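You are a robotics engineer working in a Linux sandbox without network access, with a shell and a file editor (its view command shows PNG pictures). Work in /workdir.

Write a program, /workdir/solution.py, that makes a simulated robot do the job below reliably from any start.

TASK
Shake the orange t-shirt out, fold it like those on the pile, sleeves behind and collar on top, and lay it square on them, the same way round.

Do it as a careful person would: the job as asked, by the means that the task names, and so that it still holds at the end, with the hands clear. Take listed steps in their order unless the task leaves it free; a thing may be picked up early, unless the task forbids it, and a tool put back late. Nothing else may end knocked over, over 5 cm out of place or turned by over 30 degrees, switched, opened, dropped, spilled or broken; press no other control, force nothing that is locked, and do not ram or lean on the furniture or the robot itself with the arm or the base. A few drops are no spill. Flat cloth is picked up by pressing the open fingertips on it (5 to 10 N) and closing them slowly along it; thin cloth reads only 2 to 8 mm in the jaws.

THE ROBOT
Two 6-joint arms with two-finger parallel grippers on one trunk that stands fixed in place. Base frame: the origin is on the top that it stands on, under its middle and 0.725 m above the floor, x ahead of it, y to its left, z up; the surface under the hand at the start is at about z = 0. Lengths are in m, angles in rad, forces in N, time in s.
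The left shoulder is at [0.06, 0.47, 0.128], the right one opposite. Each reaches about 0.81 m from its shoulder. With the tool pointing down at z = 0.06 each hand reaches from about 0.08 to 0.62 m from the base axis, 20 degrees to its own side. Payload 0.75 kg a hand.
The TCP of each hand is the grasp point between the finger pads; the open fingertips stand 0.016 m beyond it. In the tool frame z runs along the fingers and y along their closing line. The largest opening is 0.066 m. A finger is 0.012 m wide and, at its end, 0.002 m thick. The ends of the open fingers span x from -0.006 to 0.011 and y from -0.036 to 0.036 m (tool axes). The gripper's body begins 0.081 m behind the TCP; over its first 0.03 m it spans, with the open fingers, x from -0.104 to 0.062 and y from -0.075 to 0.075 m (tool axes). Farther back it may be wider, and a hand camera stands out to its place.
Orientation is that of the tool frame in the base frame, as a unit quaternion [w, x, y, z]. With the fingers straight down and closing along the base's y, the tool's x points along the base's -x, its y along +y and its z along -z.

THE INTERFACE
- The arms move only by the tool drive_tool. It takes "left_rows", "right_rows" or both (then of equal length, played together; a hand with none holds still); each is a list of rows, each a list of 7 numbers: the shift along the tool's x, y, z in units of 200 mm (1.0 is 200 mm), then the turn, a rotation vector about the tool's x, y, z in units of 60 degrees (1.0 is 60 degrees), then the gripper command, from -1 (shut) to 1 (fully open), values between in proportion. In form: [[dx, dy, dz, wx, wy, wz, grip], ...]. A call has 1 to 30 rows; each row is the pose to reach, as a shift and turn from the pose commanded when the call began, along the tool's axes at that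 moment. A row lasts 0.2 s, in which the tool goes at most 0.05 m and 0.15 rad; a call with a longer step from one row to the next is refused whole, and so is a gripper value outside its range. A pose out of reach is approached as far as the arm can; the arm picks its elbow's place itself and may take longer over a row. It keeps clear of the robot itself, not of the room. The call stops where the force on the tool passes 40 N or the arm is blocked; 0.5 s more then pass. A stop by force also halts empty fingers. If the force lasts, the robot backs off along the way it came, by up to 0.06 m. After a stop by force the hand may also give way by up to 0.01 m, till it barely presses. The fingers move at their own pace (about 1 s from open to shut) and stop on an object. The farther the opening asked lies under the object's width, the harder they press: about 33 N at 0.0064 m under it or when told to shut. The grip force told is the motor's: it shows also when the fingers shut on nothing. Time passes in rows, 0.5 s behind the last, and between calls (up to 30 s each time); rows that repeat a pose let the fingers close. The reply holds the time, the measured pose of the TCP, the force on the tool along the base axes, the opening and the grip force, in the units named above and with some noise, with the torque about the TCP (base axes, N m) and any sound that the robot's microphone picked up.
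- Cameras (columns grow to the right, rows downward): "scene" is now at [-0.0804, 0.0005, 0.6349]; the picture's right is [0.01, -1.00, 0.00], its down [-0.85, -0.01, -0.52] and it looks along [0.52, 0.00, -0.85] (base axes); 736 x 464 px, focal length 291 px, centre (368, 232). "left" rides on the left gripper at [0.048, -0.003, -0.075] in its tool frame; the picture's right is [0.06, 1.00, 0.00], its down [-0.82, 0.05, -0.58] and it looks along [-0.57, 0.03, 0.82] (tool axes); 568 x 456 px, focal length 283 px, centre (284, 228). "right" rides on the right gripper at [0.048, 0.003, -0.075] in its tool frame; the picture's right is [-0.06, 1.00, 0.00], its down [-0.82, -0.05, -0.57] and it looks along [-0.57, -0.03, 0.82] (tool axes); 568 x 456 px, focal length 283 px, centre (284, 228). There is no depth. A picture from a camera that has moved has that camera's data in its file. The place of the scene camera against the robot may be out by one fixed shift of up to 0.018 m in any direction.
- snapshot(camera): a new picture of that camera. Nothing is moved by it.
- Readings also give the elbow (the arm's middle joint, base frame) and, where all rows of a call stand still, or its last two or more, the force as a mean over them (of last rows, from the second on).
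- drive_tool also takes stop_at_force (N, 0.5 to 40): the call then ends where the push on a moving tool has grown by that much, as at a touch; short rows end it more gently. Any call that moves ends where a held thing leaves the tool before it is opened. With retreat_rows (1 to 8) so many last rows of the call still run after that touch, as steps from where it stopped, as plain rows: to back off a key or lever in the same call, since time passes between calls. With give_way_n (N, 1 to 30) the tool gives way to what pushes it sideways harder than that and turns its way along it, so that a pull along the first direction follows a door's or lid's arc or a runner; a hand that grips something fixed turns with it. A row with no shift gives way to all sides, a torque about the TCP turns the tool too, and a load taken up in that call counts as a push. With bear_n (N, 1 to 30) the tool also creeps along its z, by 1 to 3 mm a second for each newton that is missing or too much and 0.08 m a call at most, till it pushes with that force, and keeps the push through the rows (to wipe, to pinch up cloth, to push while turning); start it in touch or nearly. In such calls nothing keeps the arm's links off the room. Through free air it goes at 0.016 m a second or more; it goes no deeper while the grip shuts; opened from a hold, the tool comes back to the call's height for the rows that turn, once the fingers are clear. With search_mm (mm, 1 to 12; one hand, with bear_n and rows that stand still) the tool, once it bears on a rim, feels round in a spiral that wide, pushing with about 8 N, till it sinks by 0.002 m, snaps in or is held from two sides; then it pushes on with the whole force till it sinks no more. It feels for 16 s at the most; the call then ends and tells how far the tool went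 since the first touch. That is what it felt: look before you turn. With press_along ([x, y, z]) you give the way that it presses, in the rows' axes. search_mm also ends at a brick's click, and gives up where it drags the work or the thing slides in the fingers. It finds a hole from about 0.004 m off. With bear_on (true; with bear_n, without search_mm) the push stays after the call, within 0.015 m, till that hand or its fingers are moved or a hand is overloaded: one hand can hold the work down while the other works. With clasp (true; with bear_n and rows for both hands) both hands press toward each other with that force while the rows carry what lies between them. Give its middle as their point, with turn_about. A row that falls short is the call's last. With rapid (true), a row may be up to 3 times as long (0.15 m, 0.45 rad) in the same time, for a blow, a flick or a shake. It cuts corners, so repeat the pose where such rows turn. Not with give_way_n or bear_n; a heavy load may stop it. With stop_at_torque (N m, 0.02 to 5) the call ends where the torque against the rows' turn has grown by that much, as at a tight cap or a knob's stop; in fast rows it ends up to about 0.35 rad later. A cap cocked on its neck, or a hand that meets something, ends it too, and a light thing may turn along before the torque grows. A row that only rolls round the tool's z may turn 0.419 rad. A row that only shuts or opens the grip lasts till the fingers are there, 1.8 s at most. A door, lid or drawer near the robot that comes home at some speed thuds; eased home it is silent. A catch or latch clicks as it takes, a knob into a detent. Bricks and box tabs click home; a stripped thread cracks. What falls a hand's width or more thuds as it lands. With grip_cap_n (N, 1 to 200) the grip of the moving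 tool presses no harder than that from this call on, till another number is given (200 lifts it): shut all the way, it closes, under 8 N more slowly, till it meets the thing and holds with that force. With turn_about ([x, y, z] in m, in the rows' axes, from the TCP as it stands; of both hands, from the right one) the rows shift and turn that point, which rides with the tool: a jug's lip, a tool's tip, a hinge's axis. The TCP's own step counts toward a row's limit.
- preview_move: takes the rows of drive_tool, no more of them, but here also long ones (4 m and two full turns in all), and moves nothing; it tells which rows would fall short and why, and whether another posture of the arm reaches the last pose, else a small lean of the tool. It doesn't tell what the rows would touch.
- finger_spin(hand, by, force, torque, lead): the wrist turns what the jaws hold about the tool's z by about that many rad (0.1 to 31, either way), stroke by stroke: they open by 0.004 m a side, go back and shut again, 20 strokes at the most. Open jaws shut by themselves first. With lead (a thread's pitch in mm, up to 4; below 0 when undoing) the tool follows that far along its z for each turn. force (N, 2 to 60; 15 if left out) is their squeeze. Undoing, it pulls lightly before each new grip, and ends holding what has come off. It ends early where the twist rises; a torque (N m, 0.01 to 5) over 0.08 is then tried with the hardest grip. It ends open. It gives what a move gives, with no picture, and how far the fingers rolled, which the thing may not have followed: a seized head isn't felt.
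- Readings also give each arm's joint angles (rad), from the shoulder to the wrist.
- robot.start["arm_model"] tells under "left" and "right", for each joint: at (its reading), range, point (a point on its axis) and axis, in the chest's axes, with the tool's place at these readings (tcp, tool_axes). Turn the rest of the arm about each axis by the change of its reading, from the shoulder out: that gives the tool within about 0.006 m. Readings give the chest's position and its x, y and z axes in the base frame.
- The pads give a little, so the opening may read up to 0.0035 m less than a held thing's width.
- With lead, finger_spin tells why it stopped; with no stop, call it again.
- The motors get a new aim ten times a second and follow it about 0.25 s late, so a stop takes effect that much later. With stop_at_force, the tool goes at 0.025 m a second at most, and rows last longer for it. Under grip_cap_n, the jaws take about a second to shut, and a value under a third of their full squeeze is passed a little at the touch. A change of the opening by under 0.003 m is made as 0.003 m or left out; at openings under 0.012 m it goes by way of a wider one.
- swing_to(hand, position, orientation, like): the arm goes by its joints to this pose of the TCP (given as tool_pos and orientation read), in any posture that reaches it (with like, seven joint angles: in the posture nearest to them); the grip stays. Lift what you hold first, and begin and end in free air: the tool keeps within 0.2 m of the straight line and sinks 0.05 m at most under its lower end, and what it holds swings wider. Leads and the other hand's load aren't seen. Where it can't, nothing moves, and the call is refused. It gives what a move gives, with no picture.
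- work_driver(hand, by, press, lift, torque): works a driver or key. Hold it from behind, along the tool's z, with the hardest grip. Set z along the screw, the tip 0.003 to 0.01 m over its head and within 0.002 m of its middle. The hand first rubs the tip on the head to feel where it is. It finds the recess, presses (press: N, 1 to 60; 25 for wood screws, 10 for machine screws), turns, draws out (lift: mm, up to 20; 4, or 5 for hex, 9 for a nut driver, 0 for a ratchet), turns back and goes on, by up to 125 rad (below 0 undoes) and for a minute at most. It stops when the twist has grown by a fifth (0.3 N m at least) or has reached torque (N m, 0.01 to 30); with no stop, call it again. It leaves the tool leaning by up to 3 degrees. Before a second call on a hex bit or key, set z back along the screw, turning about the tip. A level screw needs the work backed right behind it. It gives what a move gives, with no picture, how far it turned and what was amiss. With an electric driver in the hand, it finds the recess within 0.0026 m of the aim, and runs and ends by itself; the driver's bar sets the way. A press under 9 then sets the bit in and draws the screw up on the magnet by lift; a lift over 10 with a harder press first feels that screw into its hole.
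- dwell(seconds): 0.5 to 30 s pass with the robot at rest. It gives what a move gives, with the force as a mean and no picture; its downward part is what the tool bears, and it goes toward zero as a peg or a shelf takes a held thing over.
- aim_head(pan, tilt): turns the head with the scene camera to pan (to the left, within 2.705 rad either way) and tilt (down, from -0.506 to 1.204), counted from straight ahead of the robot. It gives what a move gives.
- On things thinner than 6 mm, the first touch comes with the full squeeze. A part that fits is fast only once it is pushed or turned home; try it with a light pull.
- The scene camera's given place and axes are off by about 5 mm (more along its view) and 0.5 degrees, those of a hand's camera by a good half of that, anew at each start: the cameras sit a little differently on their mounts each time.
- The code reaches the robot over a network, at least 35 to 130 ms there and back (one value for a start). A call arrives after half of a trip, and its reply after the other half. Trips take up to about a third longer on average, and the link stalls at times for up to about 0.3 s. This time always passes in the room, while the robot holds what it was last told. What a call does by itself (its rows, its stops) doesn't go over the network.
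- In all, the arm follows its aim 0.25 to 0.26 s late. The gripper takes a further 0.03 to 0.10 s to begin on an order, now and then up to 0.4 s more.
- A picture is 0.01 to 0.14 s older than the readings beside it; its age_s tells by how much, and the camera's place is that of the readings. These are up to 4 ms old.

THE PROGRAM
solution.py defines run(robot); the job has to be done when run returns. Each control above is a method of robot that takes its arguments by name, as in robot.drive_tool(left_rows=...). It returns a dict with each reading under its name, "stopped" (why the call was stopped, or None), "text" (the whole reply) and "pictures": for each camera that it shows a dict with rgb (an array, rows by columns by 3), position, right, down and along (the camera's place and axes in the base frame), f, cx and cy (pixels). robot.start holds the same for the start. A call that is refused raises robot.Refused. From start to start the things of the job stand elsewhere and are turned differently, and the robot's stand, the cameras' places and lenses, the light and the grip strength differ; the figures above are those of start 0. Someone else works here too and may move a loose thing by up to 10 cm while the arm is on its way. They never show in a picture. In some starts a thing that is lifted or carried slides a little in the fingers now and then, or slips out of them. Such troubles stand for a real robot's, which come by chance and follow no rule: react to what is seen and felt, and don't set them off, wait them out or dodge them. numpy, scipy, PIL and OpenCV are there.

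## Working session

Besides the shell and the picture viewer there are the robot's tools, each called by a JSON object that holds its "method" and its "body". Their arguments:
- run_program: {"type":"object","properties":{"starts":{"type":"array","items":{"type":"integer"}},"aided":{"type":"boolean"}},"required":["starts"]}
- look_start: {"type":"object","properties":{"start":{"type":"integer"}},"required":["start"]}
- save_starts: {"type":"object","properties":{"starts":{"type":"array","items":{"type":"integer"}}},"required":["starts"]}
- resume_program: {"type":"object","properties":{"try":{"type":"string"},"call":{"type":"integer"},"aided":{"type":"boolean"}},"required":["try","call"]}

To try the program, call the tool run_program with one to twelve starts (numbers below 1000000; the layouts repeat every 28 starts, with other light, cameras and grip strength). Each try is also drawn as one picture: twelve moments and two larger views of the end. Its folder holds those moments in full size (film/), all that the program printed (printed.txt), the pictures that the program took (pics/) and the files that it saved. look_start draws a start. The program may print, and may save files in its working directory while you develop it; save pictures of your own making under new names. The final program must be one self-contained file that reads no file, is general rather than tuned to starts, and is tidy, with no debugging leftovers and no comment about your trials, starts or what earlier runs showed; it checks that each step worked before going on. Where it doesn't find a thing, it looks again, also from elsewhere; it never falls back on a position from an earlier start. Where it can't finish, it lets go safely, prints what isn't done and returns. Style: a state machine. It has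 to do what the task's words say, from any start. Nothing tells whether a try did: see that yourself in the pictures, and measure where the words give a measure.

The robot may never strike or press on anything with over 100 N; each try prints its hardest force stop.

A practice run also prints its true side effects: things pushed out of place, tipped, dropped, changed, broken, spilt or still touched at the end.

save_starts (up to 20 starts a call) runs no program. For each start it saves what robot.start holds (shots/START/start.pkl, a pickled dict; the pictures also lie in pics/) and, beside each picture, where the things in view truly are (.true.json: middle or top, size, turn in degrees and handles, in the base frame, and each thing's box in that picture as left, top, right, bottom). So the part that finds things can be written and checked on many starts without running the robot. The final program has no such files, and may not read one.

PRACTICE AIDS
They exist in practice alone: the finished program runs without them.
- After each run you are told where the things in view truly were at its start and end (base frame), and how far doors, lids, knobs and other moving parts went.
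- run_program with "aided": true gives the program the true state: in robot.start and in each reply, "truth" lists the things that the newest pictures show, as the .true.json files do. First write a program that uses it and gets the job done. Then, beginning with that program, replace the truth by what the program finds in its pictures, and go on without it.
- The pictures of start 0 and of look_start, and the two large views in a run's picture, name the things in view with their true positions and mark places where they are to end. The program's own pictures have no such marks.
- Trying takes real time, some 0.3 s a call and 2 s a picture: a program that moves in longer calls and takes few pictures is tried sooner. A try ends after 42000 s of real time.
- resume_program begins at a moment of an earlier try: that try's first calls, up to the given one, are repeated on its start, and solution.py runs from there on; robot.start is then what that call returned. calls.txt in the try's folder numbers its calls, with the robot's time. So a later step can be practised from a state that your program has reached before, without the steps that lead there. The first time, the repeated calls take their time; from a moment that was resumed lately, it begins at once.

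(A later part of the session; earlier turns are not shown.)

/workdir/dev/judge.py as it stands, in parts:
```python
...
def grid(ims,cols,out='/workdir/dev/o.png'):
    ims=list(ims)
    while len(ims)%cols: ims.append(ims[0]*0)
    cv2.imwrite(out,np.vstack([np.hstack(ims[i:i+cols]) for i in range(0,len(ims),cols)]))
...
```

```bash
cd /workdir; for f in harness.py ids.py variants.py x2.py xdry.py xs.py judge.py replay.py tg.py y2.py dry.py; do echo "=== $f"; cat dev/$f; done | head -420; ls runs | tail -50
```

```text
=== harness.py

import pickle as _pk, time as _t
_LOG=open('log.txt','w'); V={}; CUR={'state':'','tag':None,'k':0}
def log(*a):
    if a[0]=='STATE': CUR.update(state=a[1],k=0)
    if a[0]=='TAG': CUR['tag']=a[1]; return
    print(*[np.round(x,3) if isinstance(x,(np.ndarray,float,np.floating)) else x for x in a],file=_LOG); _LOG.flush()
class Spy:
    def __init__(s,robot):
        s.r=robot; s.start=robot.start; s.Refused=robot.Refused; s.n=0; s.rec=[]; s.truth=robot.start.get('truth'); s.arms=None; s.t0=_t.time()
    def shirt(s):
        T=[x for x in (s.truth or []) if 'orange' in x['name']]
        return T[0] if T else None
    def __getattr__(s,name):
        def f(**kw):
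            if name=='snapshot':
                tag=CUR['tag']; CUR['tag']=None
                if not tag: tag=CUR['state']+(str(CUR['k']) if CUR['k'] else ''); CUR['k']+=1
                CUR['last']=tag; log('LOOK',tag)
            cmd={h:(q.p.copy(),q.rotation().as_quat()) for h,q in s.arms.pose.items()} if s.arms else None
            rep=getattr(s.r,name)(**kw); s.n+=1
            if rep.get('truth'): s.truth=rep['truth']
            s.rec.append((name,kw,cmd,{k:v for k,v in rep.items() if k not in('pictures','text')}))
            if name=='snapshot':
                _pk.dump(s.rec,open('rec.pkl','wb')); T=s.shirt()
                log(f'  #{s.n} snap',kw['camera'],*([T['own_corners'],T['neck'],T['lies_open']] if T else []))
            elif name=='drive_tool':
                hs=[h for h in HANDS if h+'_rows' in kw]
                log(f'  #{s.n} t={rep["clock"]} ({_t.time()-s.t0:.0f}s) n={len(kw[hs[0]+"_rows"])}',*[k for k in kw if 'rows' not in k and k!='press_along'],*[f'| {h[0]} {np.round(rep[h+"_tool_pos"],3).tolist()} F{rep[h+"_force"]} w{rep[h+"_width"]}' for h in hs],rep['stopped'] or '')
            return rep
        return f
def dev_start(robot):
    V.clear(); V.update(variant(start_id(robot))); log('VARIANT',V); globals().update({k:v for k,v in V.items() if k.isupper()})
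    return Spy(robot)
=== ids.py
IDS={0: [0.3348, 0.3858, 0.3, -0.4705], 1: [0.3162, 0.4204, 0.2932, -0.4114], 2: [0.2607, 0.3864, 0.3002, -0.4698], 3: [0.3218, 0.3705, 0.3004, -0.4696], 4: [0.3367, 0.4742, 0.3003, -0.4701], 5: [0.2766, 0.3146, 0.2932, -0.4118], 6: [0.3072, 0.3771, 0.2931, -0.4114], 7: [0.2504, 0.3364, 0.2932, -0.4116], 8: [0.2974, 0.3705, 0.3002, -0.4693], 9: [0.3227, 0.4957, 0.3003, -0.4697], 10: [0.3268, 0.4486, 0.293, -0.4118], 11: [0.3253, 0.4488, 0.2934, -0.4118], 12: [0.2862, 0.4403, 0.3003, -0.4695], 13: [0.3512, 0.4587, 0.2929, -0.4114], 14: [0.3593, 0.4638, 0.3006, -0.4699], 15: [0.3702, 0.428, 0.3006, -0.4705], 16: [0.2763, 0.3517, 0.3001, -0.4706], 17: [0.2765, 0.3551, 0.3006, -0.4688], 18: [0.2754, 0.4204, 0.3003, -0.4707], 19: [0.3133, 0.4843, 0.2931, -0.4116], 20: [0.2832, 0.3732, 0.3001, -0.4699], 21: [0.2606, 0.3285, 0.2932, -0.4114], 22: [0.2795, 0.428, 0.3004, -0.4702], 23: [0.2862, 0.3067, 0.3002, -0.4701], 24: [0.3411, 0.438, 0.2932, -0.4118], 25: [0.3831, 0.4622, 0.2933, -0.4117], 26: [0.355, 0.4297, 0.3002, -0.4692], 27: [0.2902, 0.3399, 0.3004, -0.4697]}
def start_id(robot):
    v=np.array(list(robot.start['left_tool_pos'][:2])+list(robot.start['right_tool_pos'][:2]))
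    return min(IDS,key=lambda k:np.abs(v-IDS[k]).sum())
=== variants.py

def variant(s):
    return {}
=== x2.py


def run(robot):
    robot = dev_start(robot)
    job = self = Job(robot); robot.arms = arms = job.arms
    for h in HANDS: job.arms.pose[h] = job.arms.pose[h].moved(-0.003 * UP)
    back = -STRIP.axes()[0]; self.turn_heights = np.full(2, STRIP_WIDTH + 0.015)
    def fold(tag, span=HELD_LENGTH, inward=0.0, times=3, first=0.0, adapt=True):
        CUR.update(state=tag, k=0); turn, rise = self.turn_heights.mean(), self.turn_heights[0] - self.turn_heights[1]
        def line(near, z, inw=0.3, lean=0.0, rise=0.0, k=1.0):
            leans = -lean * np.outer((0.35, 0.25), back)
            return stretched(STRIP.xy(-near, 0), STRIP.yaw, span, z, np.add(inw, (0, k * inward)), leans, rise=rise)
        self.shake_out(stretched(STRIP.origin + 0.045, STRIP.yaw, span, 0.44, (0.45, 0.45 + first)), times)
        self.arms.move(speed=0.3, **line(0.075, 0.365, 0.4))
        self.arms.move(speed=0.2, **through(line(0.075, 0.335, 0.4), line(0.02, 0.3), line(-0.06, turn + 0.05, rise=0.6 * rise), line(-0.135, turn, rise=rise)))
        self.arms.move(speed=0.2, **through(line(-0.07, turn - 0.03, lean=0.4), line(-0.02, 0.087, (0.1, 0.3), 0.9, k=.5),
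                                            line(0.027, 0.04, (0.1, 0.3), 1.0, k=0), line(0.082, 0.019, (0.1, 0.3), 1.0, k=0)))
        view = self.look()
        widths = Silhouette(view, STRIP_HEIGHTS).band(Frame(STRIP.xy(0, 0.02), STRIP.yaw), 0.09).widths
        excess = np.polyval(np.polyfit(np.linspace(-0.07, 0.11, len(widths)), widths, 1), (0.15, -0.15)) - STRIP_WIDTH
        log('HELD', widths, excess, self.turn_heights)
        if adapt: self.turn_heights -= np.clip(0.6 * excess, -0.012, 0.012)
    def hands(tag):
        for h in HANDS:
            log('TAG', tag + h[0]); robot.snapshot(camera=h)
    def strip(tag):
        self.let_go(*HANDS, opening=0.024, shift=0.018 * back); CUR.update(state='check_strip', k=0); self.check_strip()
        spot = Frame(self.strip.frame.xy(0, 0.005), self.strip.frame.yaw + R(0.5))
        span = np.clip(np.median(self.strip.widths) - 2 * STRIP_INSET, 0.075, 0.11)
        poses = abreast(spot, span, 0.0, 0.012, PINCH_LEANS)
        arms.move(speed=0.45, opening=dict.fromkeys(HANDS, 0.056), **{h: q.moved(0.1 * UP) for h, q in poses.items()})
        hands('high')
        arms.move(speed=0.2, **{h: q.moved(0.035 * UP) for h, q in poses.items()})
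        hands('low')
        arms.move(speed=0.2, **poses)
        arms.pinch(list(poses), 6.0)
        hands('pinched'); log('SPOT', spot.origin, math.degrees(spot.yaw), span)
        self.span = span + 0.01
        arms.move(speed=0.24, **abreast(spot, self.span, 0.0, 0.29, PINCH_LEANS))
        hands('hang')
        self.aim = Frame(self.pile.frame.xy(-0.002, -0.003), self.pile.frame.yaw)
    def drape(tag, rise=0.0, slant=0.0, yaw=0.0, taut=0.0, last=False):
        CUR.update(state=tag, k=0); across = at(self.aim.axes()[0], 0.0)
        def over(s, z, lean=0.0, part=0.0):
            return stretched(self.aim.xy(slant * (1 - part), s), self.aim.yaw + math.pi / 2 + yaw, self.span + taut, z, DRAPE_LEANS, lean * direction(self.aim.yaw), ALIKE, rise * (1 - part))
        arms.move(speed=0.2, **over(-0.145, 0.29))
        lean = -0.2
        for s, z, part in ((-0.135, 0.252, 0.0), (-0.065, 0.185, 0.25), (0.02, 0.112, 0.65), (0.088, 0.058, 1.0)):
            arms.follow(0.16, across, **over(s, z, part * lean, part))
            log('AT', *(np.append(self.aim.local(q.tips()), q.tips()[2]) for q in map(arms.measured, HANDS)), self.span)
            if part == 0.25 and tag == 'd0': self.peek('landed'); hands('landed')
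        self.measure_packet(self.look())
        if last:
            self.let_go(*HANDS, opening=0.03, shift=0.025 * direction(self.pile.frame.yaw)); self.measure_packet(self.look())
        else:
            arms.move(speed=0.2, **through(over(0.05, 0.115, 0.7 * lean, .7), over(-0.02, 0.2, 0.3 * lean, .3), over(-0.1, 0.275)))
    for tag, kw in PLAN:
        try: {'f': fold, 's': strip, 'd': drape}[tag[0]](tag, **kw)
        except Trouble as e: log('TROUBLE', tag, e)
=== xdry.py
import os,sys; sys.path.insert(0,'/workdir/dev'); os.chdir('/tmp')
from fake import *
from util import loadpic
exec(open('/workdir/solution.py').read())
_l=log
def log(*a):
    _l(*a)
    if a[0] in('TROUBLE','GAPS'): print(*a)
f=Fake(5); pics=[loadpic(p) for p in sys.argv[1].split(",")]; f.pics=lambda c: pics[-1] if CUR["last"][0]=="d" else pics[0]; Spy.shirt=lambda s: None
P=eval(sys.argv[2])
for h in HANDS:
    f.p[h]=P[h].p; f.R[h]=P[h].rotation(); f.start[h+'_tool_pos']=P[h].p.tolist(); f.start[h+'_orientation']=np.roll(f.R[h].as_quat(),1).tolist(); f.start[h+'_width']=f.st[h+'_width']=float(sys.argv[3])
run(f); print(f.clock)
=== xs.py
"""xs.py dir [cols] : the scene pictures of an experiment"""
import sys,glob,cv2,os,numpy as np
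from judge import grid
ims=[]
for d in sys.argv[1].split(','):
  tags=[l.split()[1] for l in open(f'/workdir/runs/{d}/log.txt') if l.startswith('LOOK')]
  fs=sorted(f for f in glob.glob(f'/workdir/runs/{d}/pics/*.png'))[-len(tags):]
  for t,f in zip(tags,fs):
    if len(sys.argv)>3 and not __import__('re').fullmatch(sys.argv[3],t): continue
    im=cv2.imread(f); im=im[20:330,150:560] if 'scene' in f else cv2.resize(im,(410,310)); im=np.clip(im*(200/np.percentile(im,90)),0,255).astype('u1')
    k=float(os.environ.get('K',1)); im=cv2.resize(im,None,fx=k,fy=k,interpolation=cv2.INTER_AREA)
    cv2.putText(im,d.split('start')[1]+' '+t,(4,16),0,.55,(255,0,255),2); ims.append(im)
grid(ims,int(sys.argv[2]))
=== judge.py
"""judge.py run : end pictures rectified in the pile's frame, with the program's own measures"""
import sys,glob,math,re,os,numpy as np,cv2
from util import loadpic
S={}; exec(open(os.environ.get('SOL','/workdir/solution.py')).read(),S)
def rect(p,c,yaw,z,box,res):
    A=np.array([[math.sin(yaw),-math.cos(yaw)],[math.cos(yaw),math.sin(yaw)]])
    P=np.stack(np.meshgrid(np.arange(*box[0],res),np.arange(*box[1],res)[::-1]),-1)@A+c; P=np.dstack([P,np.full(P.shape[:2],z)])
    d=P-p['position']; zz=d@p['along']; u=p['cx']-.5+p['f']*(d@p['right'])/zz; v=p['cy']-.5+p['f']*(d@p['down'])/zz
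    im=cv2.remap(cv2.cvtColor(p['rgb'],cv2.COLOR_RGB2BGR),u.astype('f4'),v.astype('f4'),cv2.INTER_CUBIC); return np.clip(im*(215/np.percentile(im,85)),0,255).astype('u1'),A
def grid(ims,cols,out='/workdir/dev/o.png'):
    ims=list(ims)
    while len(ims)%cols: ims.append(ims[0]*0)
    cv2.imwrite(out,np.vstack([np.hstack(ims[i:i+cols]) for i in range(0,len(ims),cols)]))
def scenes(run,s):
    fs=sorted(glob.glob(f'/workdir/runs/{run}_start{s}/pics/*_scene.png'))
    shift=S['camera_error'](loadpic(fs[2]))
    def load(f):
        p=loadpic(f); p['position']=p['position']+shift; return p
    return fs,load
def starts(run): return sorted(int(d.split('start')[1]) for d in glob.glob(f'/workdir/runs/{run}_start*'))
if __name__=='__main__':
    run=sys.argv[1]; ims=[]
    for s in ([int(a) for a in sys.argv[2].split(',')] if len(sys.argv)>2 else starts(run)):
        fs,load=scenes(run,s)
        pile=None
        for f in fs[::-1][1:]:
            pile=S['find_pile'](S['View'](load(f)))
            if pile: break
        p=load(fs[-1]); v=S['View'](p)
        j=S['Job'].__new__(S['Job']); j.pile=pile
        try:
            k=j.measure_packet(v); cr=v.creases(pile.frame,(-0.085,0.085),(-0.06,0.1),0.062)
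            sh=S['Silhouette'](v,S['PACKET_HEIGHTS']); box=np.percentile(pile.frame.local(sh.points),[.1,99.9],axis=0)
            print(s,'pile',pile.frame.origin.round(3),round(math.degrees(pile.frame.yaw),1),round(pile.width,3),round(pile.length,3),'box',(box.T*1000).round().astype(int).tolist(),'neck %.0f'%(1000*(S['neck_offset'](sh,pile.frame,-pile.length/2)-.004)),'flaw %.4f fill %.3f crease %.1f'%(k.flaw,k.fill,cr*1e4))
        except S['Trouble'] as e: print(s,'trouble',e)
        res=float(os.environ.get('RES',.001)); box=((-.16,.16),(-.16,.17))
        im,A=rect(p,pile.frame.origin,pile.frame.yaw,.056,box,res); q=lambda t,s_:(int((t-box[0][0])/res),int((box[1][1]-s_)/res))
        cv2.rectangle(im,q(-.0945,.1145),q(.0945,-.1145),(255,255,0),1); cv2.putText(im,f'{s}',(10,22),0,.6,(255,0,255),2)
        ims.append(im)
    grid(ims,int(os.environ.get('COLS',4)))
=== replay.py
"""replay.py run [starts]: feeds an unaided try's pictures to the logging build of that version; writes tags.pkl and log.txt"""
import sys,os,glob,pickle,re,numpy as np,io,contextlib
sys.path.insert(0,'/workdir/dev')
from fake import Fake
from util import loadpic
run_=sys.argv[1]; ver=os.environ.get('VER',run_)
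src=''.join(open(f'/workdir/dev/{f}').read() for f in ('head.py',f'lib_{ver}.py',f'see_{ver}.py',f'fitting_{ver}.py',f'job_{ver}.py'))
src=src.replace("def peek(self, tag): log('TAG', tag); self.robot.snapshot(camera='scene')","def peek(self, tag): pass").replace('robot = dev_start(robot)','pass')
SS=[int(a) for a in sys.argv[2].split(',')] if len(sys.argv)>2 else sorted(int(d.split('start')[1]) for d in glob.glob(f'/workdir/runs/{run_}_start*'))
for s in SS:
    d=f'/workdir/runs/{run_}_start{s}'; files=sorted(f for f in glob.glob(d+'/pics/*.png') if not os.path.basename(f).startswith('000'))
    times=[float(l.split()[1]) for l in open(d+'/calls.txt') if 'snapshot' in l]
    L=open(d+'/log.txt','w'); tags=[]; cur={'state':'','k':0}
    def log(*a):
        if a[0]=='STATE': cur.update(state=a[1],k=0)
        if a[0] not in('AT','PINCH','GAPS'): print(*[np.round(x,3) if isinstance(x,(np.ndarray,float,np.floating)) else x for x in a],file=L)
    G={'log':log}; exec(src,G)
    class F(Fake):
        i=0
        def snapshot(f,camera):
            if f.i>=len(files): raise SystemExit
            fn=files[f.i]; assert camera in os.path.basename(fn),(fn,camera,cur)
            f.clock=times[f.i]; f.i+=1; tag=cur['state']+(str(cur['k']) if cur['k'] else ''); cur['k']+=1
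            tags.append((tag,fn)); log('  LOOK',tag,os.path.basename(fn),f.clock)
            r=f.rep(); r['pictures']={camera:loadpic(fn)}; return r
    out=io.StringIO()
    try:
        with contextlib.redirect_stdout(out): G['run'](F(s%28))
    except (SystemExit,AssertionError) as e: print(s,'out of step',e)
    mine=[l for l in out.getvalue().splitlines() if not l.startswith('  call')]
    print(s,'same' if mine==open(d+'/printed.txt').read().splitlines() else ('differs',mine),len(tags),len(files))
    L.close(); pickle.dump(tags,open(d+'/tags.pkl','wb'))
=== tg.py
"""tg.py run tagregex kind [starts]"""
import pickle
from judge import *
run,tag,kind=sys.argv[1:4]; ims=[]
for s in ([int(a) for a in sys.argv[4].split(',')] if len(sys.argv)>4 else starts(run)):
    fs,load=scenes(run,s); pile=None
    for t,f in pickle.load(open(f'/workdir/runs/{run}_start{s}/tags.pkl','rb')):
        if 'scene' not in f: continue
        if t in('survey','check_strip') and kind=='pile': pile=S['find_pile'](S['View'](load(f))) or pile
        if not re.fullmatch(tag,t): continue
        p=load(f); res=float(os.environ.get('RES',.0013))
        if kind=='pile': c=pile.frame.origin; yaw=pile.frame.yaw; z=.056; box=((-.16,.16),(-.16,.17)); r=(.0945,.1145)
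        elif kind=='strip': c=np.array([.234,-.004]); yaw=math.radians(62); z=.008; box=((-.15,.15),(-.28,.26)); r=(.081,.22)
        else: c=np.array([.25,.05]); yaw=0; z=.004; box=((-.36,.36),(-.25,.3)); r=None
        im,A=rect(p,c,yaw,z,box,res); q=lambda t,s_:(int((t-box[0][0])/res),int((box[1][1]-s_)/res))
        if r: cv2.rectangle(im,q(-r[0],r[1]),q(r[0],-r[1]),(255,255,0),1)
        cv2.putText(im,f'{s} {t[:7]} {os.path.basename(f)[:3]}',(4,16),0,.5,(255,0,255),2); ims.append(im)
grid(ims,int(os.environ.get('COLS',6)))
=== y2.py
import pickle,os
os.environ['SOL']='/workdir/dev/solution_023.py'
from judge import *
run=sys.argv[1]; what=sys.argv[2]
for s in starts(run):
    fs,load=scenes(run,s); pile=None
    for t,f in pickle.load(open(f'/workdir/runs/{run}_start{s}/tags.pkl','rb')):
        if 'scene' not in f: continue
        n=os.path.basename(f)[:3]
        if what=='packet' and t in('survey','check_strip'): pile=S['find_pile'](S['View'](load(f))) or pile
        if what=='spread' and t=='spread':
            v=S['View'](load(f)); out,ac=(v.cloth_points()-(.145,.085)).T
            print(s,n,'widths',[int(np.sum(abs(out-k)<.005)*4e-6/.01*1000) for k in(.16,.19,.22,.25)],'area>.15 %.0f'%(np.sum(out>.15)*4e-2),'area %.0f'%(len(out)*4e-2),'l/r',[int(1e3*np.max(out[abs(ac-k)<.02],initial=0)) for k in(.105,-.105)],'print',v.shows_print(S['Frame'](np.array([.145,.085]),0.),(0,.25),.004))
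        if what=='fold' and t in('fold_sides','check_strip'):
            v=S['View'](load(f)); F=S['STRIP']
            print(s,n,t,*['%.1f'%(1e4*v.creases(F,a,b,.012)) for a,b in(((-.02,.08),(-.17,0)),((0,.1),(-.21,-.09)),((.0,.1),(-.2,-.12)),((.02,.11),(-.22,-.1)))])
        if what=='packet' and t in('drape','inspect'):
            v=S['View'](load(f)); sh=S['Silhouette'](v,S['PACKET_HEIGHTS']); T,Ss=pile.frame.local(sh.points).T
            rows=[]
            for k in(-.07,-.04,-.01,.02,.05,.08):
                m=abs(Ss-k)<.003; rows.append((int(1e3*T[m].min()),int(1e3*T[m].max())) if m.any() else None)
            l,r=np.percentile(T,[.1,99.9]); near=np.percentile(Ss,.1)
            print(s,n,t[:5],rows,'nearfill %.2f'%(np.sum(Ss<.0)*4e-6/((r-l)*-near)),'cr %.1f %.1f'%(1e4*v.creases(pile.frame,(-.085,.085),(-.06,.1),.062),1e4*v.creases(pile.frame,(-.085,.095),(-.1,.01),.062)))
=== dry.py
import os; os.chdir('/tmp')
import sys; sys.path.insert(0,'/workdir/dev')
from fake import *
src=open(os.environ.get('SRC','/workdir/solution.py')).read()
exec(src)
def mirrored(line): return [(-t, s) for t, s in line[::-1]]
def poly(pts,hole=None):
    m=np.zeros(map_points(0).shape[:2],np.uint8)
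    for p,c in((pts,1),(hole,0)):
        if p is not None: cv2.fillPoly(m,[((np.array(p)-(MAP_X[0],MAP_Y[0]))/MAP_STEP)[:,::-1].round().astype(np.int32)],c)
    return m
NECK,COLLAR,SEAM,CUFF,CUFF_END,ARMPIT,HEM=(0,-.014),(.053,0),(.147,-.057),(.25,-.128),(.202,-.19),(.158,-.179),(.153,-.424)
half=[NECK,(0.03,-0.01),COLLAR,(.066,-.012),SEAM,CUFF,CUFF_END,ARMPIT,HEM]; full=np.array(half+mirrored(half)); kite=np.array([(0,-.11),(.02,-.13),(0,-.17),(-.02,-.13)])
strip=[NECK,(0.03,-0.01),COLLAR,(0.093,-0.026),(0.093,-0.424)]; strip=np.array(strip+mirrored(strip))
packet=[NECK,(0.03,-0.01),COLLAR,(0.093,-0.026),(0.093,-0.226)]; packet=np.array(packet+mirrored(packet))
def box(x,y,r=0.012): return poly([(x-r,y-r),(x+r,y-r),(x+r,y+r),(x-r,y+r)])
def shirt(anchor,xy,yaw,front=True):
    F=Frame(np.zeros(2),R(yaw)); F=Frame(np.array(xy)-F.xy(anchor),R(yaw)); return poly(F.xy(full),F.xy(kite) if front else None)
FAIL=os.environ.get('FAIL','').split(',')
_log=log; _init=Job.__init__
hand_error=lambda *a: np.array([0.004,-0.003])
for sid in map(int,sys.argv[1:]):
    print('=====',sid); cnt={}; JOB=[None]
    Ls=iter([0.39,0.55]*35); View.hanging_length=lambda s,p: next(Ls)
    def mask(s,z=0):
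        t=CUR['last']; cnt[t]=cnt.get(t,0)+1; A=JOB[0].arms
        if t in FAIL and cnt[t]<=int(os.environ.get('TIMES',1)): return box(.3,.1,.06) if not t.startswith('insp') else box(.45,-.09,.09)
        if t.startswith('find_tips'): return box(.17,.12) if A.opening['right']==0 else box(.17,-.06)
        if t=='spread':
            H=np.array([(.1,.3),(.3,.3),(.3,.08),(.24,-.03),(.1,-.13)])
            return poly(H*[1,-1]+[0,.17] if os.environ.get('COLLAR') and cnt[t]==1 else H)
        if t=='take_collar': return poly([(.1,.3),(.24,.2),(.3,.08),(.3,-.13),(.1,-.13)])
        if t=='take_sleeve': return box(.28,.28)
        if t=='take_hem': return shirt(HEM,(.3,.3),202)
        if t.startswith(('lay_by_diagonal','take_shoulder')): return shirt((.093,-.044),(.19,0),float(os.environ.get('YAW',205)))
        if t.startswith('check_strip') or t.startswith('fold_sides'): F=Frame(STRIP.xy(0,-.215),STRIP.yaw+math.pi); return poly(F.xy(strip*(float(os.environ.get('W',.87)),1.02)),F.xy(kite))
        if t.startswith(('drape','release','inspect')):
            P=JOB[0].pile.frame; F=Frame(P.xy(0.03*bool(os.environ.get('OFF'))*(cnt[t]==1)*(t=='drape1'),-.114),P.yaw+math.pi); return poly(F.xy(packet),F.xy(kite))
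        if t.startswith('pick_up') and cnt.get('inspect'): P=JOB[0].pile.frame; return box(*P.origin,.09)
        return box(.15,.13,.08)
    View.cloth_mask=mask
    View.shows_print=lambda s,*a: not(os.environ.get('BACK') and CUR['last'].startswith('take_shoulder') and cnt.get('take_shoulder',0)<2); View.creases=lambda s,*a: 1e-3*(CUR['last']==os.environ.get('CREASE') and cnt[CUR['last']]<=int(os.environ.get('TIMES',1)))
    f=Fake(sid); pic=__import__('util').loadpic(f'/workdir/runs/009_start{sid%12}/pics/002_scene.png'); f.pics=lambda c: pic
    Spy.shirt=lambda s: None
    def init(s,r): _init(s,r); JOB[0]=s; globals().update(eval(os.environ.get('G','{}'))); V.update(eval(os.environ.get('G','{}')))
    Job.__init__=init
    def log(*a):
        _log(*a)
        if a[0]=='STATE' and os.environ.get('V'): print('      ',a[1],round(f.clock))
        if a[0] in('TROUBLE','GAPS') or a[0] in('SHOULDER','HEM','STRIP','PACKET','SPREAD','FINAL','HELD','YOKE') and os.environ.get('V'): print(*a)
    f.pile=find_pile(View(pic)).frame; f.wall=find_pile(View(pic)).frame.origin@[.707,-.707]+.188; run(f); print('       end',round(f.clock))
019_start1
019_start10
019_start11
019_start2
019_start3
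019_start4
019_start5
019_start6
019_start7
019_start8
019_start9
020_start0
020_start10
020_start13
020_start14
020_start22
020_start23
020_start24
020_start27
020_start3
020_start4
020_start7
020_start9
021_start1
021_start12
021_start15
021_start16
021_start17
021_start18
021_start19
021_start2
021_start20
021_start21
021_start25
021_start26
023_start112
023_start113
023_start114
023_start115
023_start116
023_start117
023_start118
023_start119
023_start120
023_start121
023_start122
023_start123
024_start117
025_start117
026_start117
```

```bash
cd /workdir/dev; SOL=/workdir/dev/solution_023.py python3 judge.py 023; cp o.png o1.png; SOL=/workdir/dev/solution_023.py RES=.002 COLS=5 python3 tg.py 023 spread flat; cp o.png o2.png
```

```text
112 pile [ 0.484 -0.13 ] 44.9 0.195 0.218 box [[-94, 99], [-115, 130]] neck 15 flaw 0.0148 fill 0.896 crease 1.4
113 pile [ 0.479 -0.063] 44.4 0.191 0.217 box [[-106, 92], [-110, 113]] neck 4 flaw 0.0111 fill 0.914 crease 0.6
114 pile [ 0.478 -0.132] 44.6 0.192 0.215 box [[-97, 108], [-112, 114]] neck 5 flaw 0.0129 fill 0.890 crease 1.1
115 pile [ 0.484 -0.129] 45.1 0.196 0.219 box [[-97, 100], [-112, 117]] neck 23 flaw 0.0215 fill 0.895 crease 2.5
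116 pile [ 0.486 -0.127] 45.3 0.195 0.218 box [[-99, 100], [-109, 124]] neck 11 flaw 0.0104 fill 0.912 crease 1.3
117 pile [ 0.484 -0.062] 44.2 0.195 0.219 box [[-99, 113], [-111, 120]] neck -4 flaw 0.0167 fill 0.809 crease 3.7
118 trouble the front is not on top
119 pile [ 0.482 -0.06 ] 44.5 0.192 0.218 box [[-101, 95], [-113, 115]] neck 10 flaw 0.0135 fill 0.889 crease 1.0
120 pile [ 0.481 -0.125] 45.6 0.195 0.216 box [[-79, 101], [-109, 117]] neck 4 flaw 0.0181 fill 0.910 crease 3.8
121 pile [ 0.483 -0.13 ] 44.5 0.194 0.218 box [[-81, 109], [-98, 117]] neck 10 flaw 0.0164 fill 0.799 crease 1.2
122 pile [ 0.482 -0.06 ] 44.6 0.191 0.219 box [[-111, 106], [-114, 120]] neck -4 flaw 0.0263 fill 0.834 crease 0.5
123 pile [ 0.484 -0.056] 45.4 0.192 0.218 box [[-114, 93], [-106, 124]] neck 12 flaw 0.0224 fill 0.883 crease 0.2
```

View /workdir/dev/o1.png

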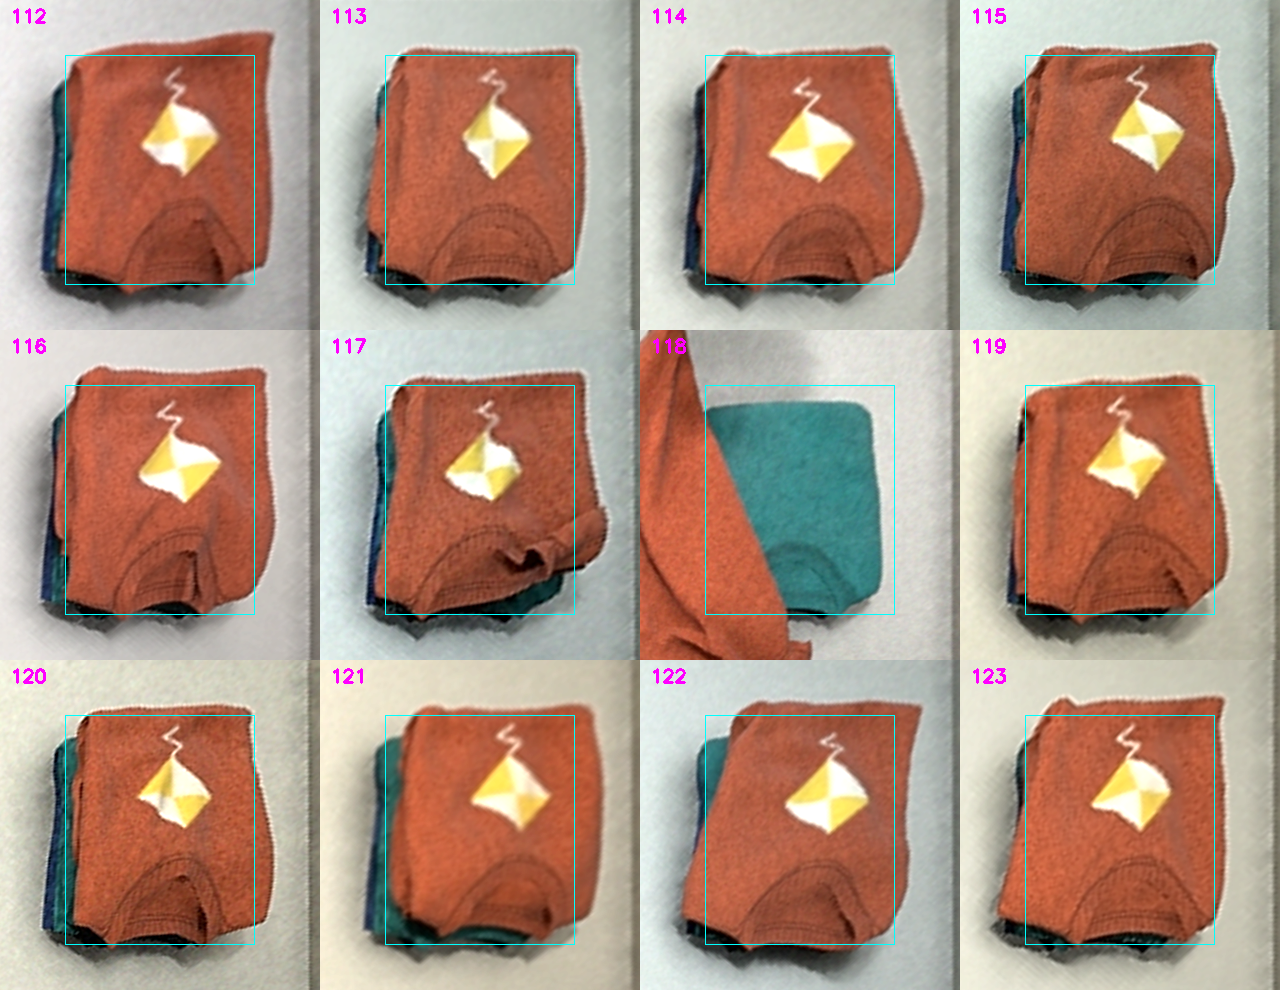

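View /workdir/dev/o2.png

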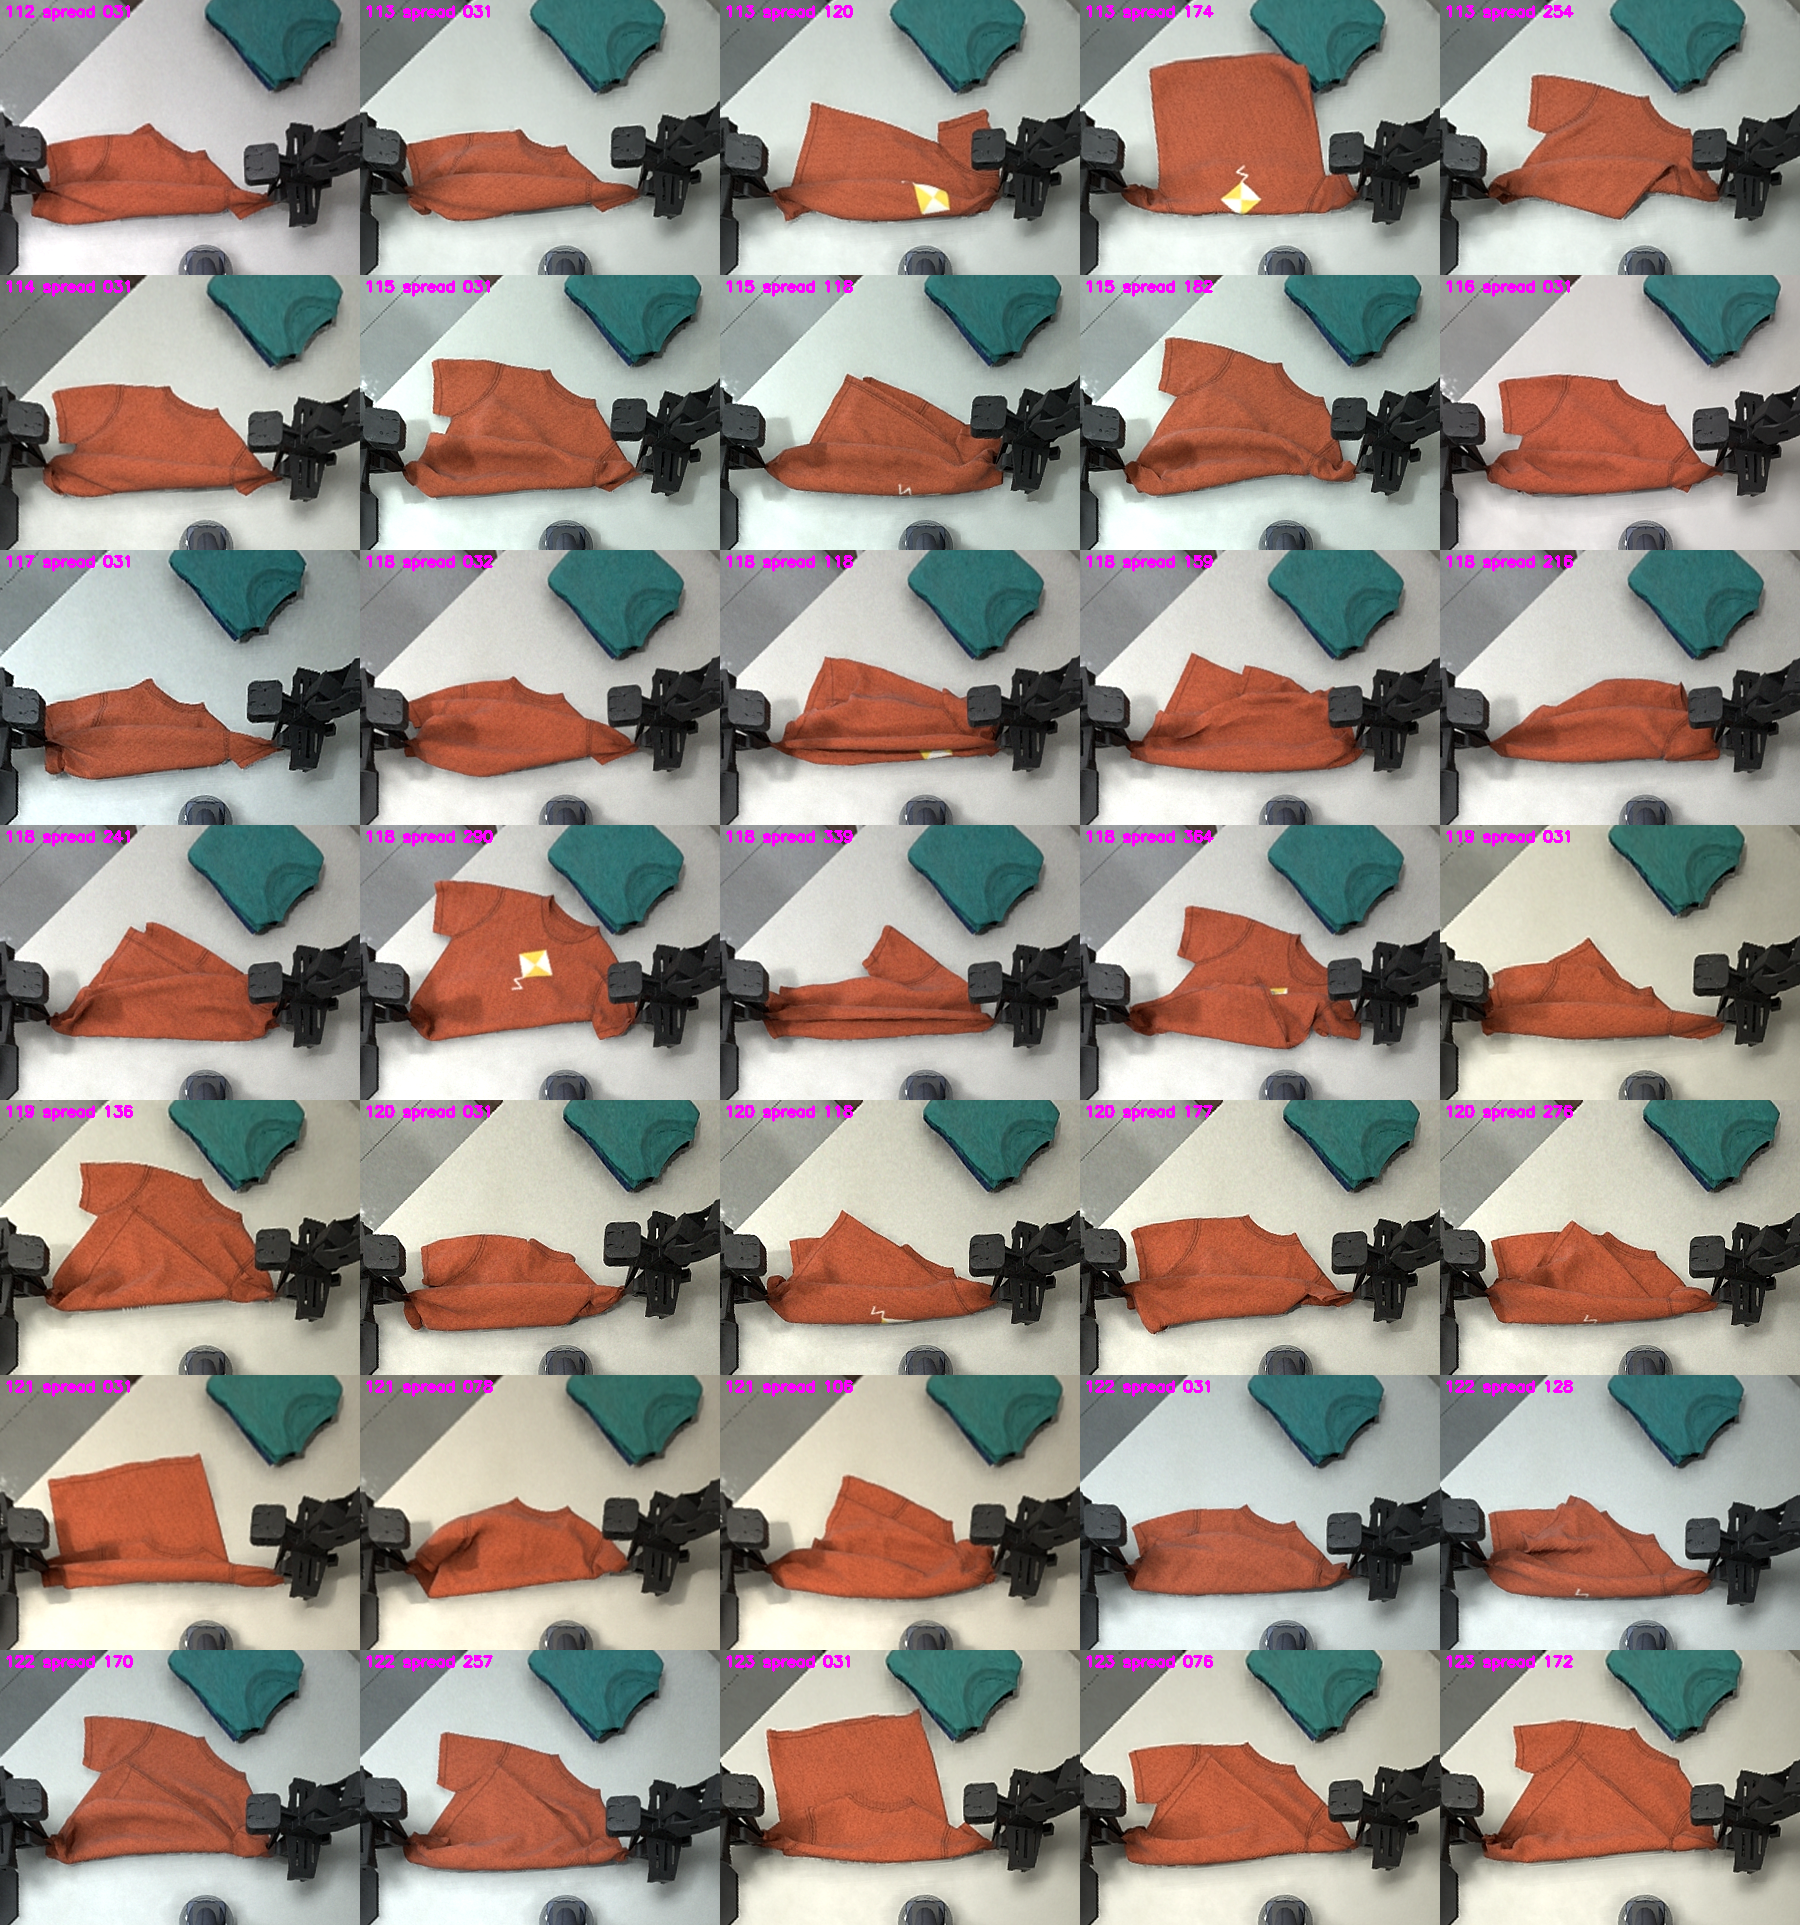

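```bash
cd /workdir/dev; grep -h "LOOK\|SPOT\|PACKET\|STRIP" ../runs/025_start117/log.txt | head -40; echo; grep -h "LOOK\|SPOT\|PACKET\|STRIP" ../runs/026_start117/log.txt | head -40; ls ../runs/02[456]_start117/pics | grep png | head -80; cat util.py fake.py
```

```text
LOOK out
LOOK out1
LOOK twp
LOOK twp1
LOOK twm
LOOK twm1
LOOK taut
LOOK taut1
LOOK slack
LOOK slack1
LOOK land
LOOK land1
LOOK shear
LOOK shear1
LOOK side
LOOK side1

LOOK fbase
LOOK fout
LOOK check_strip
STRIP [ 0.221 -0.009] 61.3 [0.168 0.171 0.172 0.173 0.174 0.178 0.179 0.181 0.179] 0.43 0.007 neck 0.003 creases 0.24
LOOK highl
LOOK highr
LOOK lowl
LOOK lowr
LOOK pinchedl
LOOK pinchedr
SPOT [ 0.223 -0.005] 61.8 0.092
LOOK hangl
LOOK hangr
LOOK landed
LOOK landedl
LOOK landedr
LOOK d0
PACKET [-0.008  0.004  0.005 -0.015] neck 0.009 flaw 0.015 fill 0.839 0
LOOK drise
PACKET [-0.007  0.009  0.006 -0.015] neck 0.017 flaw 0.016 fill 0.817 0
LOOK dfall
PACKET [-0.009  0.013  0.008 -0.011] neck 0.014 flaw 0.022 fill 0.809 0
LOOK dtaut
PACKET [-0.012  0.012  0.005 -0.017] neck 0.009 flaw 0.024 fill 0.82 0
LOOK dyaw
PACKET [-0.005  0.016  0.004 -0.015] neck 0.025 flaw 0.021 fill 0.795 0
LOOK dslant
PACKET [-0.008  0.013  0.008 -0.008] neck 0.016 flaw 0.021 fill 0.819 0
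LOOK dslant1
PACKET [-0.008  0.014  0.008  0.012] neck 0.016 flaw 0.022 fill 0.852 0
075_scene.png
077_scene.png
079_scene.png
084_scene.png
086_scene.png
088_scene.png
093_scene.png
095_scene.png
097_scene.png
077_scene.png
079_scene.png
085_scene.png
087_scene.png
093_scene.png
095_scene.png
101_scene.png
103_scene.png
109_scene.png
111_scene.png
117_scene.png
119_scene.png
124_scene.png
126_scene.png
131_scene.png
133_scene.png
078_scene.png
085_scene.png
087_scene.png
089_left.png
090_right.png
092_left.png
093_right.png
098_left.png
099_right.png
102_left.png
103_right.png
107_scene.png
108_left.png
109_right.png
112_scene.png
120_scene.png
128_scene.png
135_scene.png
142_scene.png
149_scene.png
151_scene.png
import pickle, json, cv2, numpy as np
def loadpic(path):
    im=cv2.cvtColor(cv2.imread(path),cv2.COLOR_BGR2RGB)
    j=json.load(open(path[:-4]+'.json'))
    p={k:(np.array(v) if isinstance(v,list) else v) for k,v in j.items()}
    p['rgb']=im
    return p
def proj(p,X):
    d=np.asarray(X,float)-p['position']
    z=d@p['along']
    return np.stack([p['cx']+p['f']*(d@p['right'])/z,p['cy']+p['f']*(d@p['down'])/z],-1),z
def unproj(p,uv,z=0):
    uv=np.asarray(uv,float)
    r=((uv[...,0:1]-p['cx'])*p['right']+(uv[...,1:2]-p['cy'])*p['down'])/p['f']+p['along']
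    return p['position']+r*((z-p['position'][2])/r[...,2:3])
def top(p,z=0,x=(-0.3,0.8),y=(-0.7,0.7),res=0.002,grid=True):
    xs=np.arange(x[1],x[0],-res); ys=np.arange(y[1],y[0],-res)
    X=np.stack(np.broadcast_arrays(xs[:,None],ys[None,:],z),-1)
    uv,d=proj(p,X); uv[d<=0]=-10
    im=cv2.remap(p['rgb'],uv[...,0].astype('f4')-.5,uv[...,1].astype('f4')-.5,cv2.INTER_CUBIC)
    im=cv2.cvtColor(im,cv2.COLOR_RGB2BGR)
    if grid:
        o=im.copy()
        for g in np.arange(-1,1.01,0.1):
            r=int(round((x[1]-g)/res)); c=int(round((y[1]-g)/res))
            cv2.line(o,(0,r),(im.shape[1],r),(0,255,255),1); cv2.line(o,(c,0),(c,im.shape[0]),(0,255,255),1)
        im=cv2.addWeighted(im,.8,o,.2,0)
        for g in np.arange(-1,1.01,0.1):
            r=int(round((x[1]-g)/res)); c=int(round((y[1]-g)/res))
            cv2.putText(im,f'{g:.1f}',(2,r),0,.4,(0,255,255),1); cv2.putText(im,f'{g:.1f}',(c,12),0,.4,(0,255,255),1)
    return im
"""Dry-run robot: checks row limits, reach, joint limits and clearances."""
import numpy as np, pickle, math
from scipy.spatial.transform import Rotation as Rot
from kin import ik, SH
class Refused(Exception): pass
def spheres(h,p,R):
    M=R.as_matrix(); out=[]
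    for loc,r in [((0,0,0),.015),((0,0,-.04),.03),((0,.045,-.1),.033),((0,-.045,-.1),.033),((-.078,0,-.12),.034),((.045,0,-.085),.022),((0,0,-.14),.04),((0,0,-.2),.04)]:
        out.append((p+M@np.array(loc),r))
    w=p-0.2*M[:,2]; d=w-SH[h]; rr=np.hypot(d[0],d[1]); D=min(np.linalg.norm(d),.605)
    up=np.arctan2(d[2],rr)+np.arccos((.306**2+D*D-.09)/(2*.306*D)); e=SH[h]+.306*np.array([np.cos(up)*d[0]/rr,np.cos(up)*d[1]/rr,np.sin(up)])
    for t in np.linspace(0,1,7): out.append((e+t*(w-e),.04))
    return np.array([o[0] for o in out]),np.array([o[1] for o in out])
class Fake:
    Refused=Refused
    def __init__(s,sid=0,pics=None):
        s.start=pickle.load(open(f'/workdir/shots/{sid}/start.pkl','rb')); s.pics=pics; s.st=dict(s.start); s.clock=0; s.wall=.62; s.n=0
        s.p={h:np.array(s.start[h+'_tool_pos']) for h in SH}
        s.R={h:Rot.from_quat(np.roll(s.start[h+'_orientation'],-1)) for h in SH}
    def rep(s):
        s.n+=1
        for h in SH:
            s.st[h+'_tool_pos']=s.p[h].tolist(); s.st[h+'_orientation']=np.roll(s.R[h].as_quat(),1).tolist()
            s.st[h+'_force']=[0,0,0]; s.st[h+'_moment']=[0,0,0]
        s.st['clock']=round(s.clock,1); s.st['stopped']=None
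        return dict(s.st)
    def aim_head(s,**k): s.clock+=1; return s.rep()
    def dwell(s,seconds): s.clock+=seconds; return s.rep()
    def snapshot(s,camera):
        r=s.rep()
        if s.pics: r['pictures']={camera:s.pics(camera)}
        return r
    def drive_tool(s,**k):
        hs=[h for h in SH if h+'_rows' in k]; n=len(k[hs[0]+'_rows']); assert n<=30
        p0=dict(s.p); R0=dict(s.R); m=3 if k.get('rapid') else 1; worst={}
        def note(key,val,lim):
            if val<lim: worst[key]=min(worst.get(key,9),round(float(val),3))
        for i in range(n):
            for h in hs:
                r=np.array(k[h+'_rows'][i]); p=p0[h]+R0[h].apply(r[:3]*.2); R=R0[h]*Rot.from_rotvec(r[3:6]*np.pi/3)
                if np.linalg.norm(p-s.p[h])>.05*m+1e-9 or (R*s.R[h].inv()).magnitude()>.15*m+1e-9: raise Refused(f'row {i} {h}')
                s.p[h]=p; s.R[h]=R; s.st[h+'_width']=max(0.006,(r[6]+1)*.033)
                q=ik(h,p,R); note(h+' reach',.606-q['d'],.012)
                if 'q' in q:
                    note(h+' pitch',q['q'][4],.25); note(h+' pitchmax',2.19-q['q'][4],.05); note(h+' roll',3.0-abs(q['q'][5]),.2); note(h+' elbow',3.1-q['q'][2],.1)
            S={h:spheres(h,s.p[h],s.R[h]) for h in SH}
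            note('hands',(np.linalg.norm(S['left'][0][:,None]-S['right'][0][None],axis=2)-S['left'][1][:,None]-S['right'][1][None]).min(),.025)
            for h in hs:
                c,r=S[h]
                note(h+' post',(np.hypot(c[:,0]+.08*np.clip(c[:,2]-.0,0,1)/.63*0.5,c[:,1])-r-.025).min(),.025)
                note(h+' wall',(s.wall-(c[:,0]-c[:,1])/2**.5-r).min(),.02)
                if hasattr(s,'pile'):
                    e=np.maximum(np.column_stack([abs(s.pile.local(c))-(.095,.115),c[:,2]-.042]),0); note(h+' pile',(np.linalg.norm(e,axis=1)-r)[1:].min(),.012)
                note(h+' table',(c[2:,2]-r[2:]).min(),.015)
                b=np.linalg.norm(c[:8]-(SH[h]*[1,1,.4]),axis=1)-r[:8]-.1; note(h+' base',b.min(),.02)
        s.clock+=.2*n+.6
        if 'bear_n' in k:
            for h in hs: s.p[h]=s.p[h]-[0,0,.011]
        if worst: print('  call',s.n+1,worst,{h:np.round(s.p[h],2).tolist() for h in hs})
        return s.rep()
```

```bash
cd /workdir/dev; python3 - <<'E'
import cv2,numpy as np
from judge import grid
ims=[]
for n in ('089_left','092_left','098_left','090_right','093_right','099_right','102_left','103_right','108_left'):
    im=cv2.imread(f'/workdir/runs/026_start117/pics/{n}.png'); cv2.putText(im,n,(4,16),0,.55,(255,0,255),2); ims.append(im)
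grid(ims,3)
E
```

```text
(no output)
```

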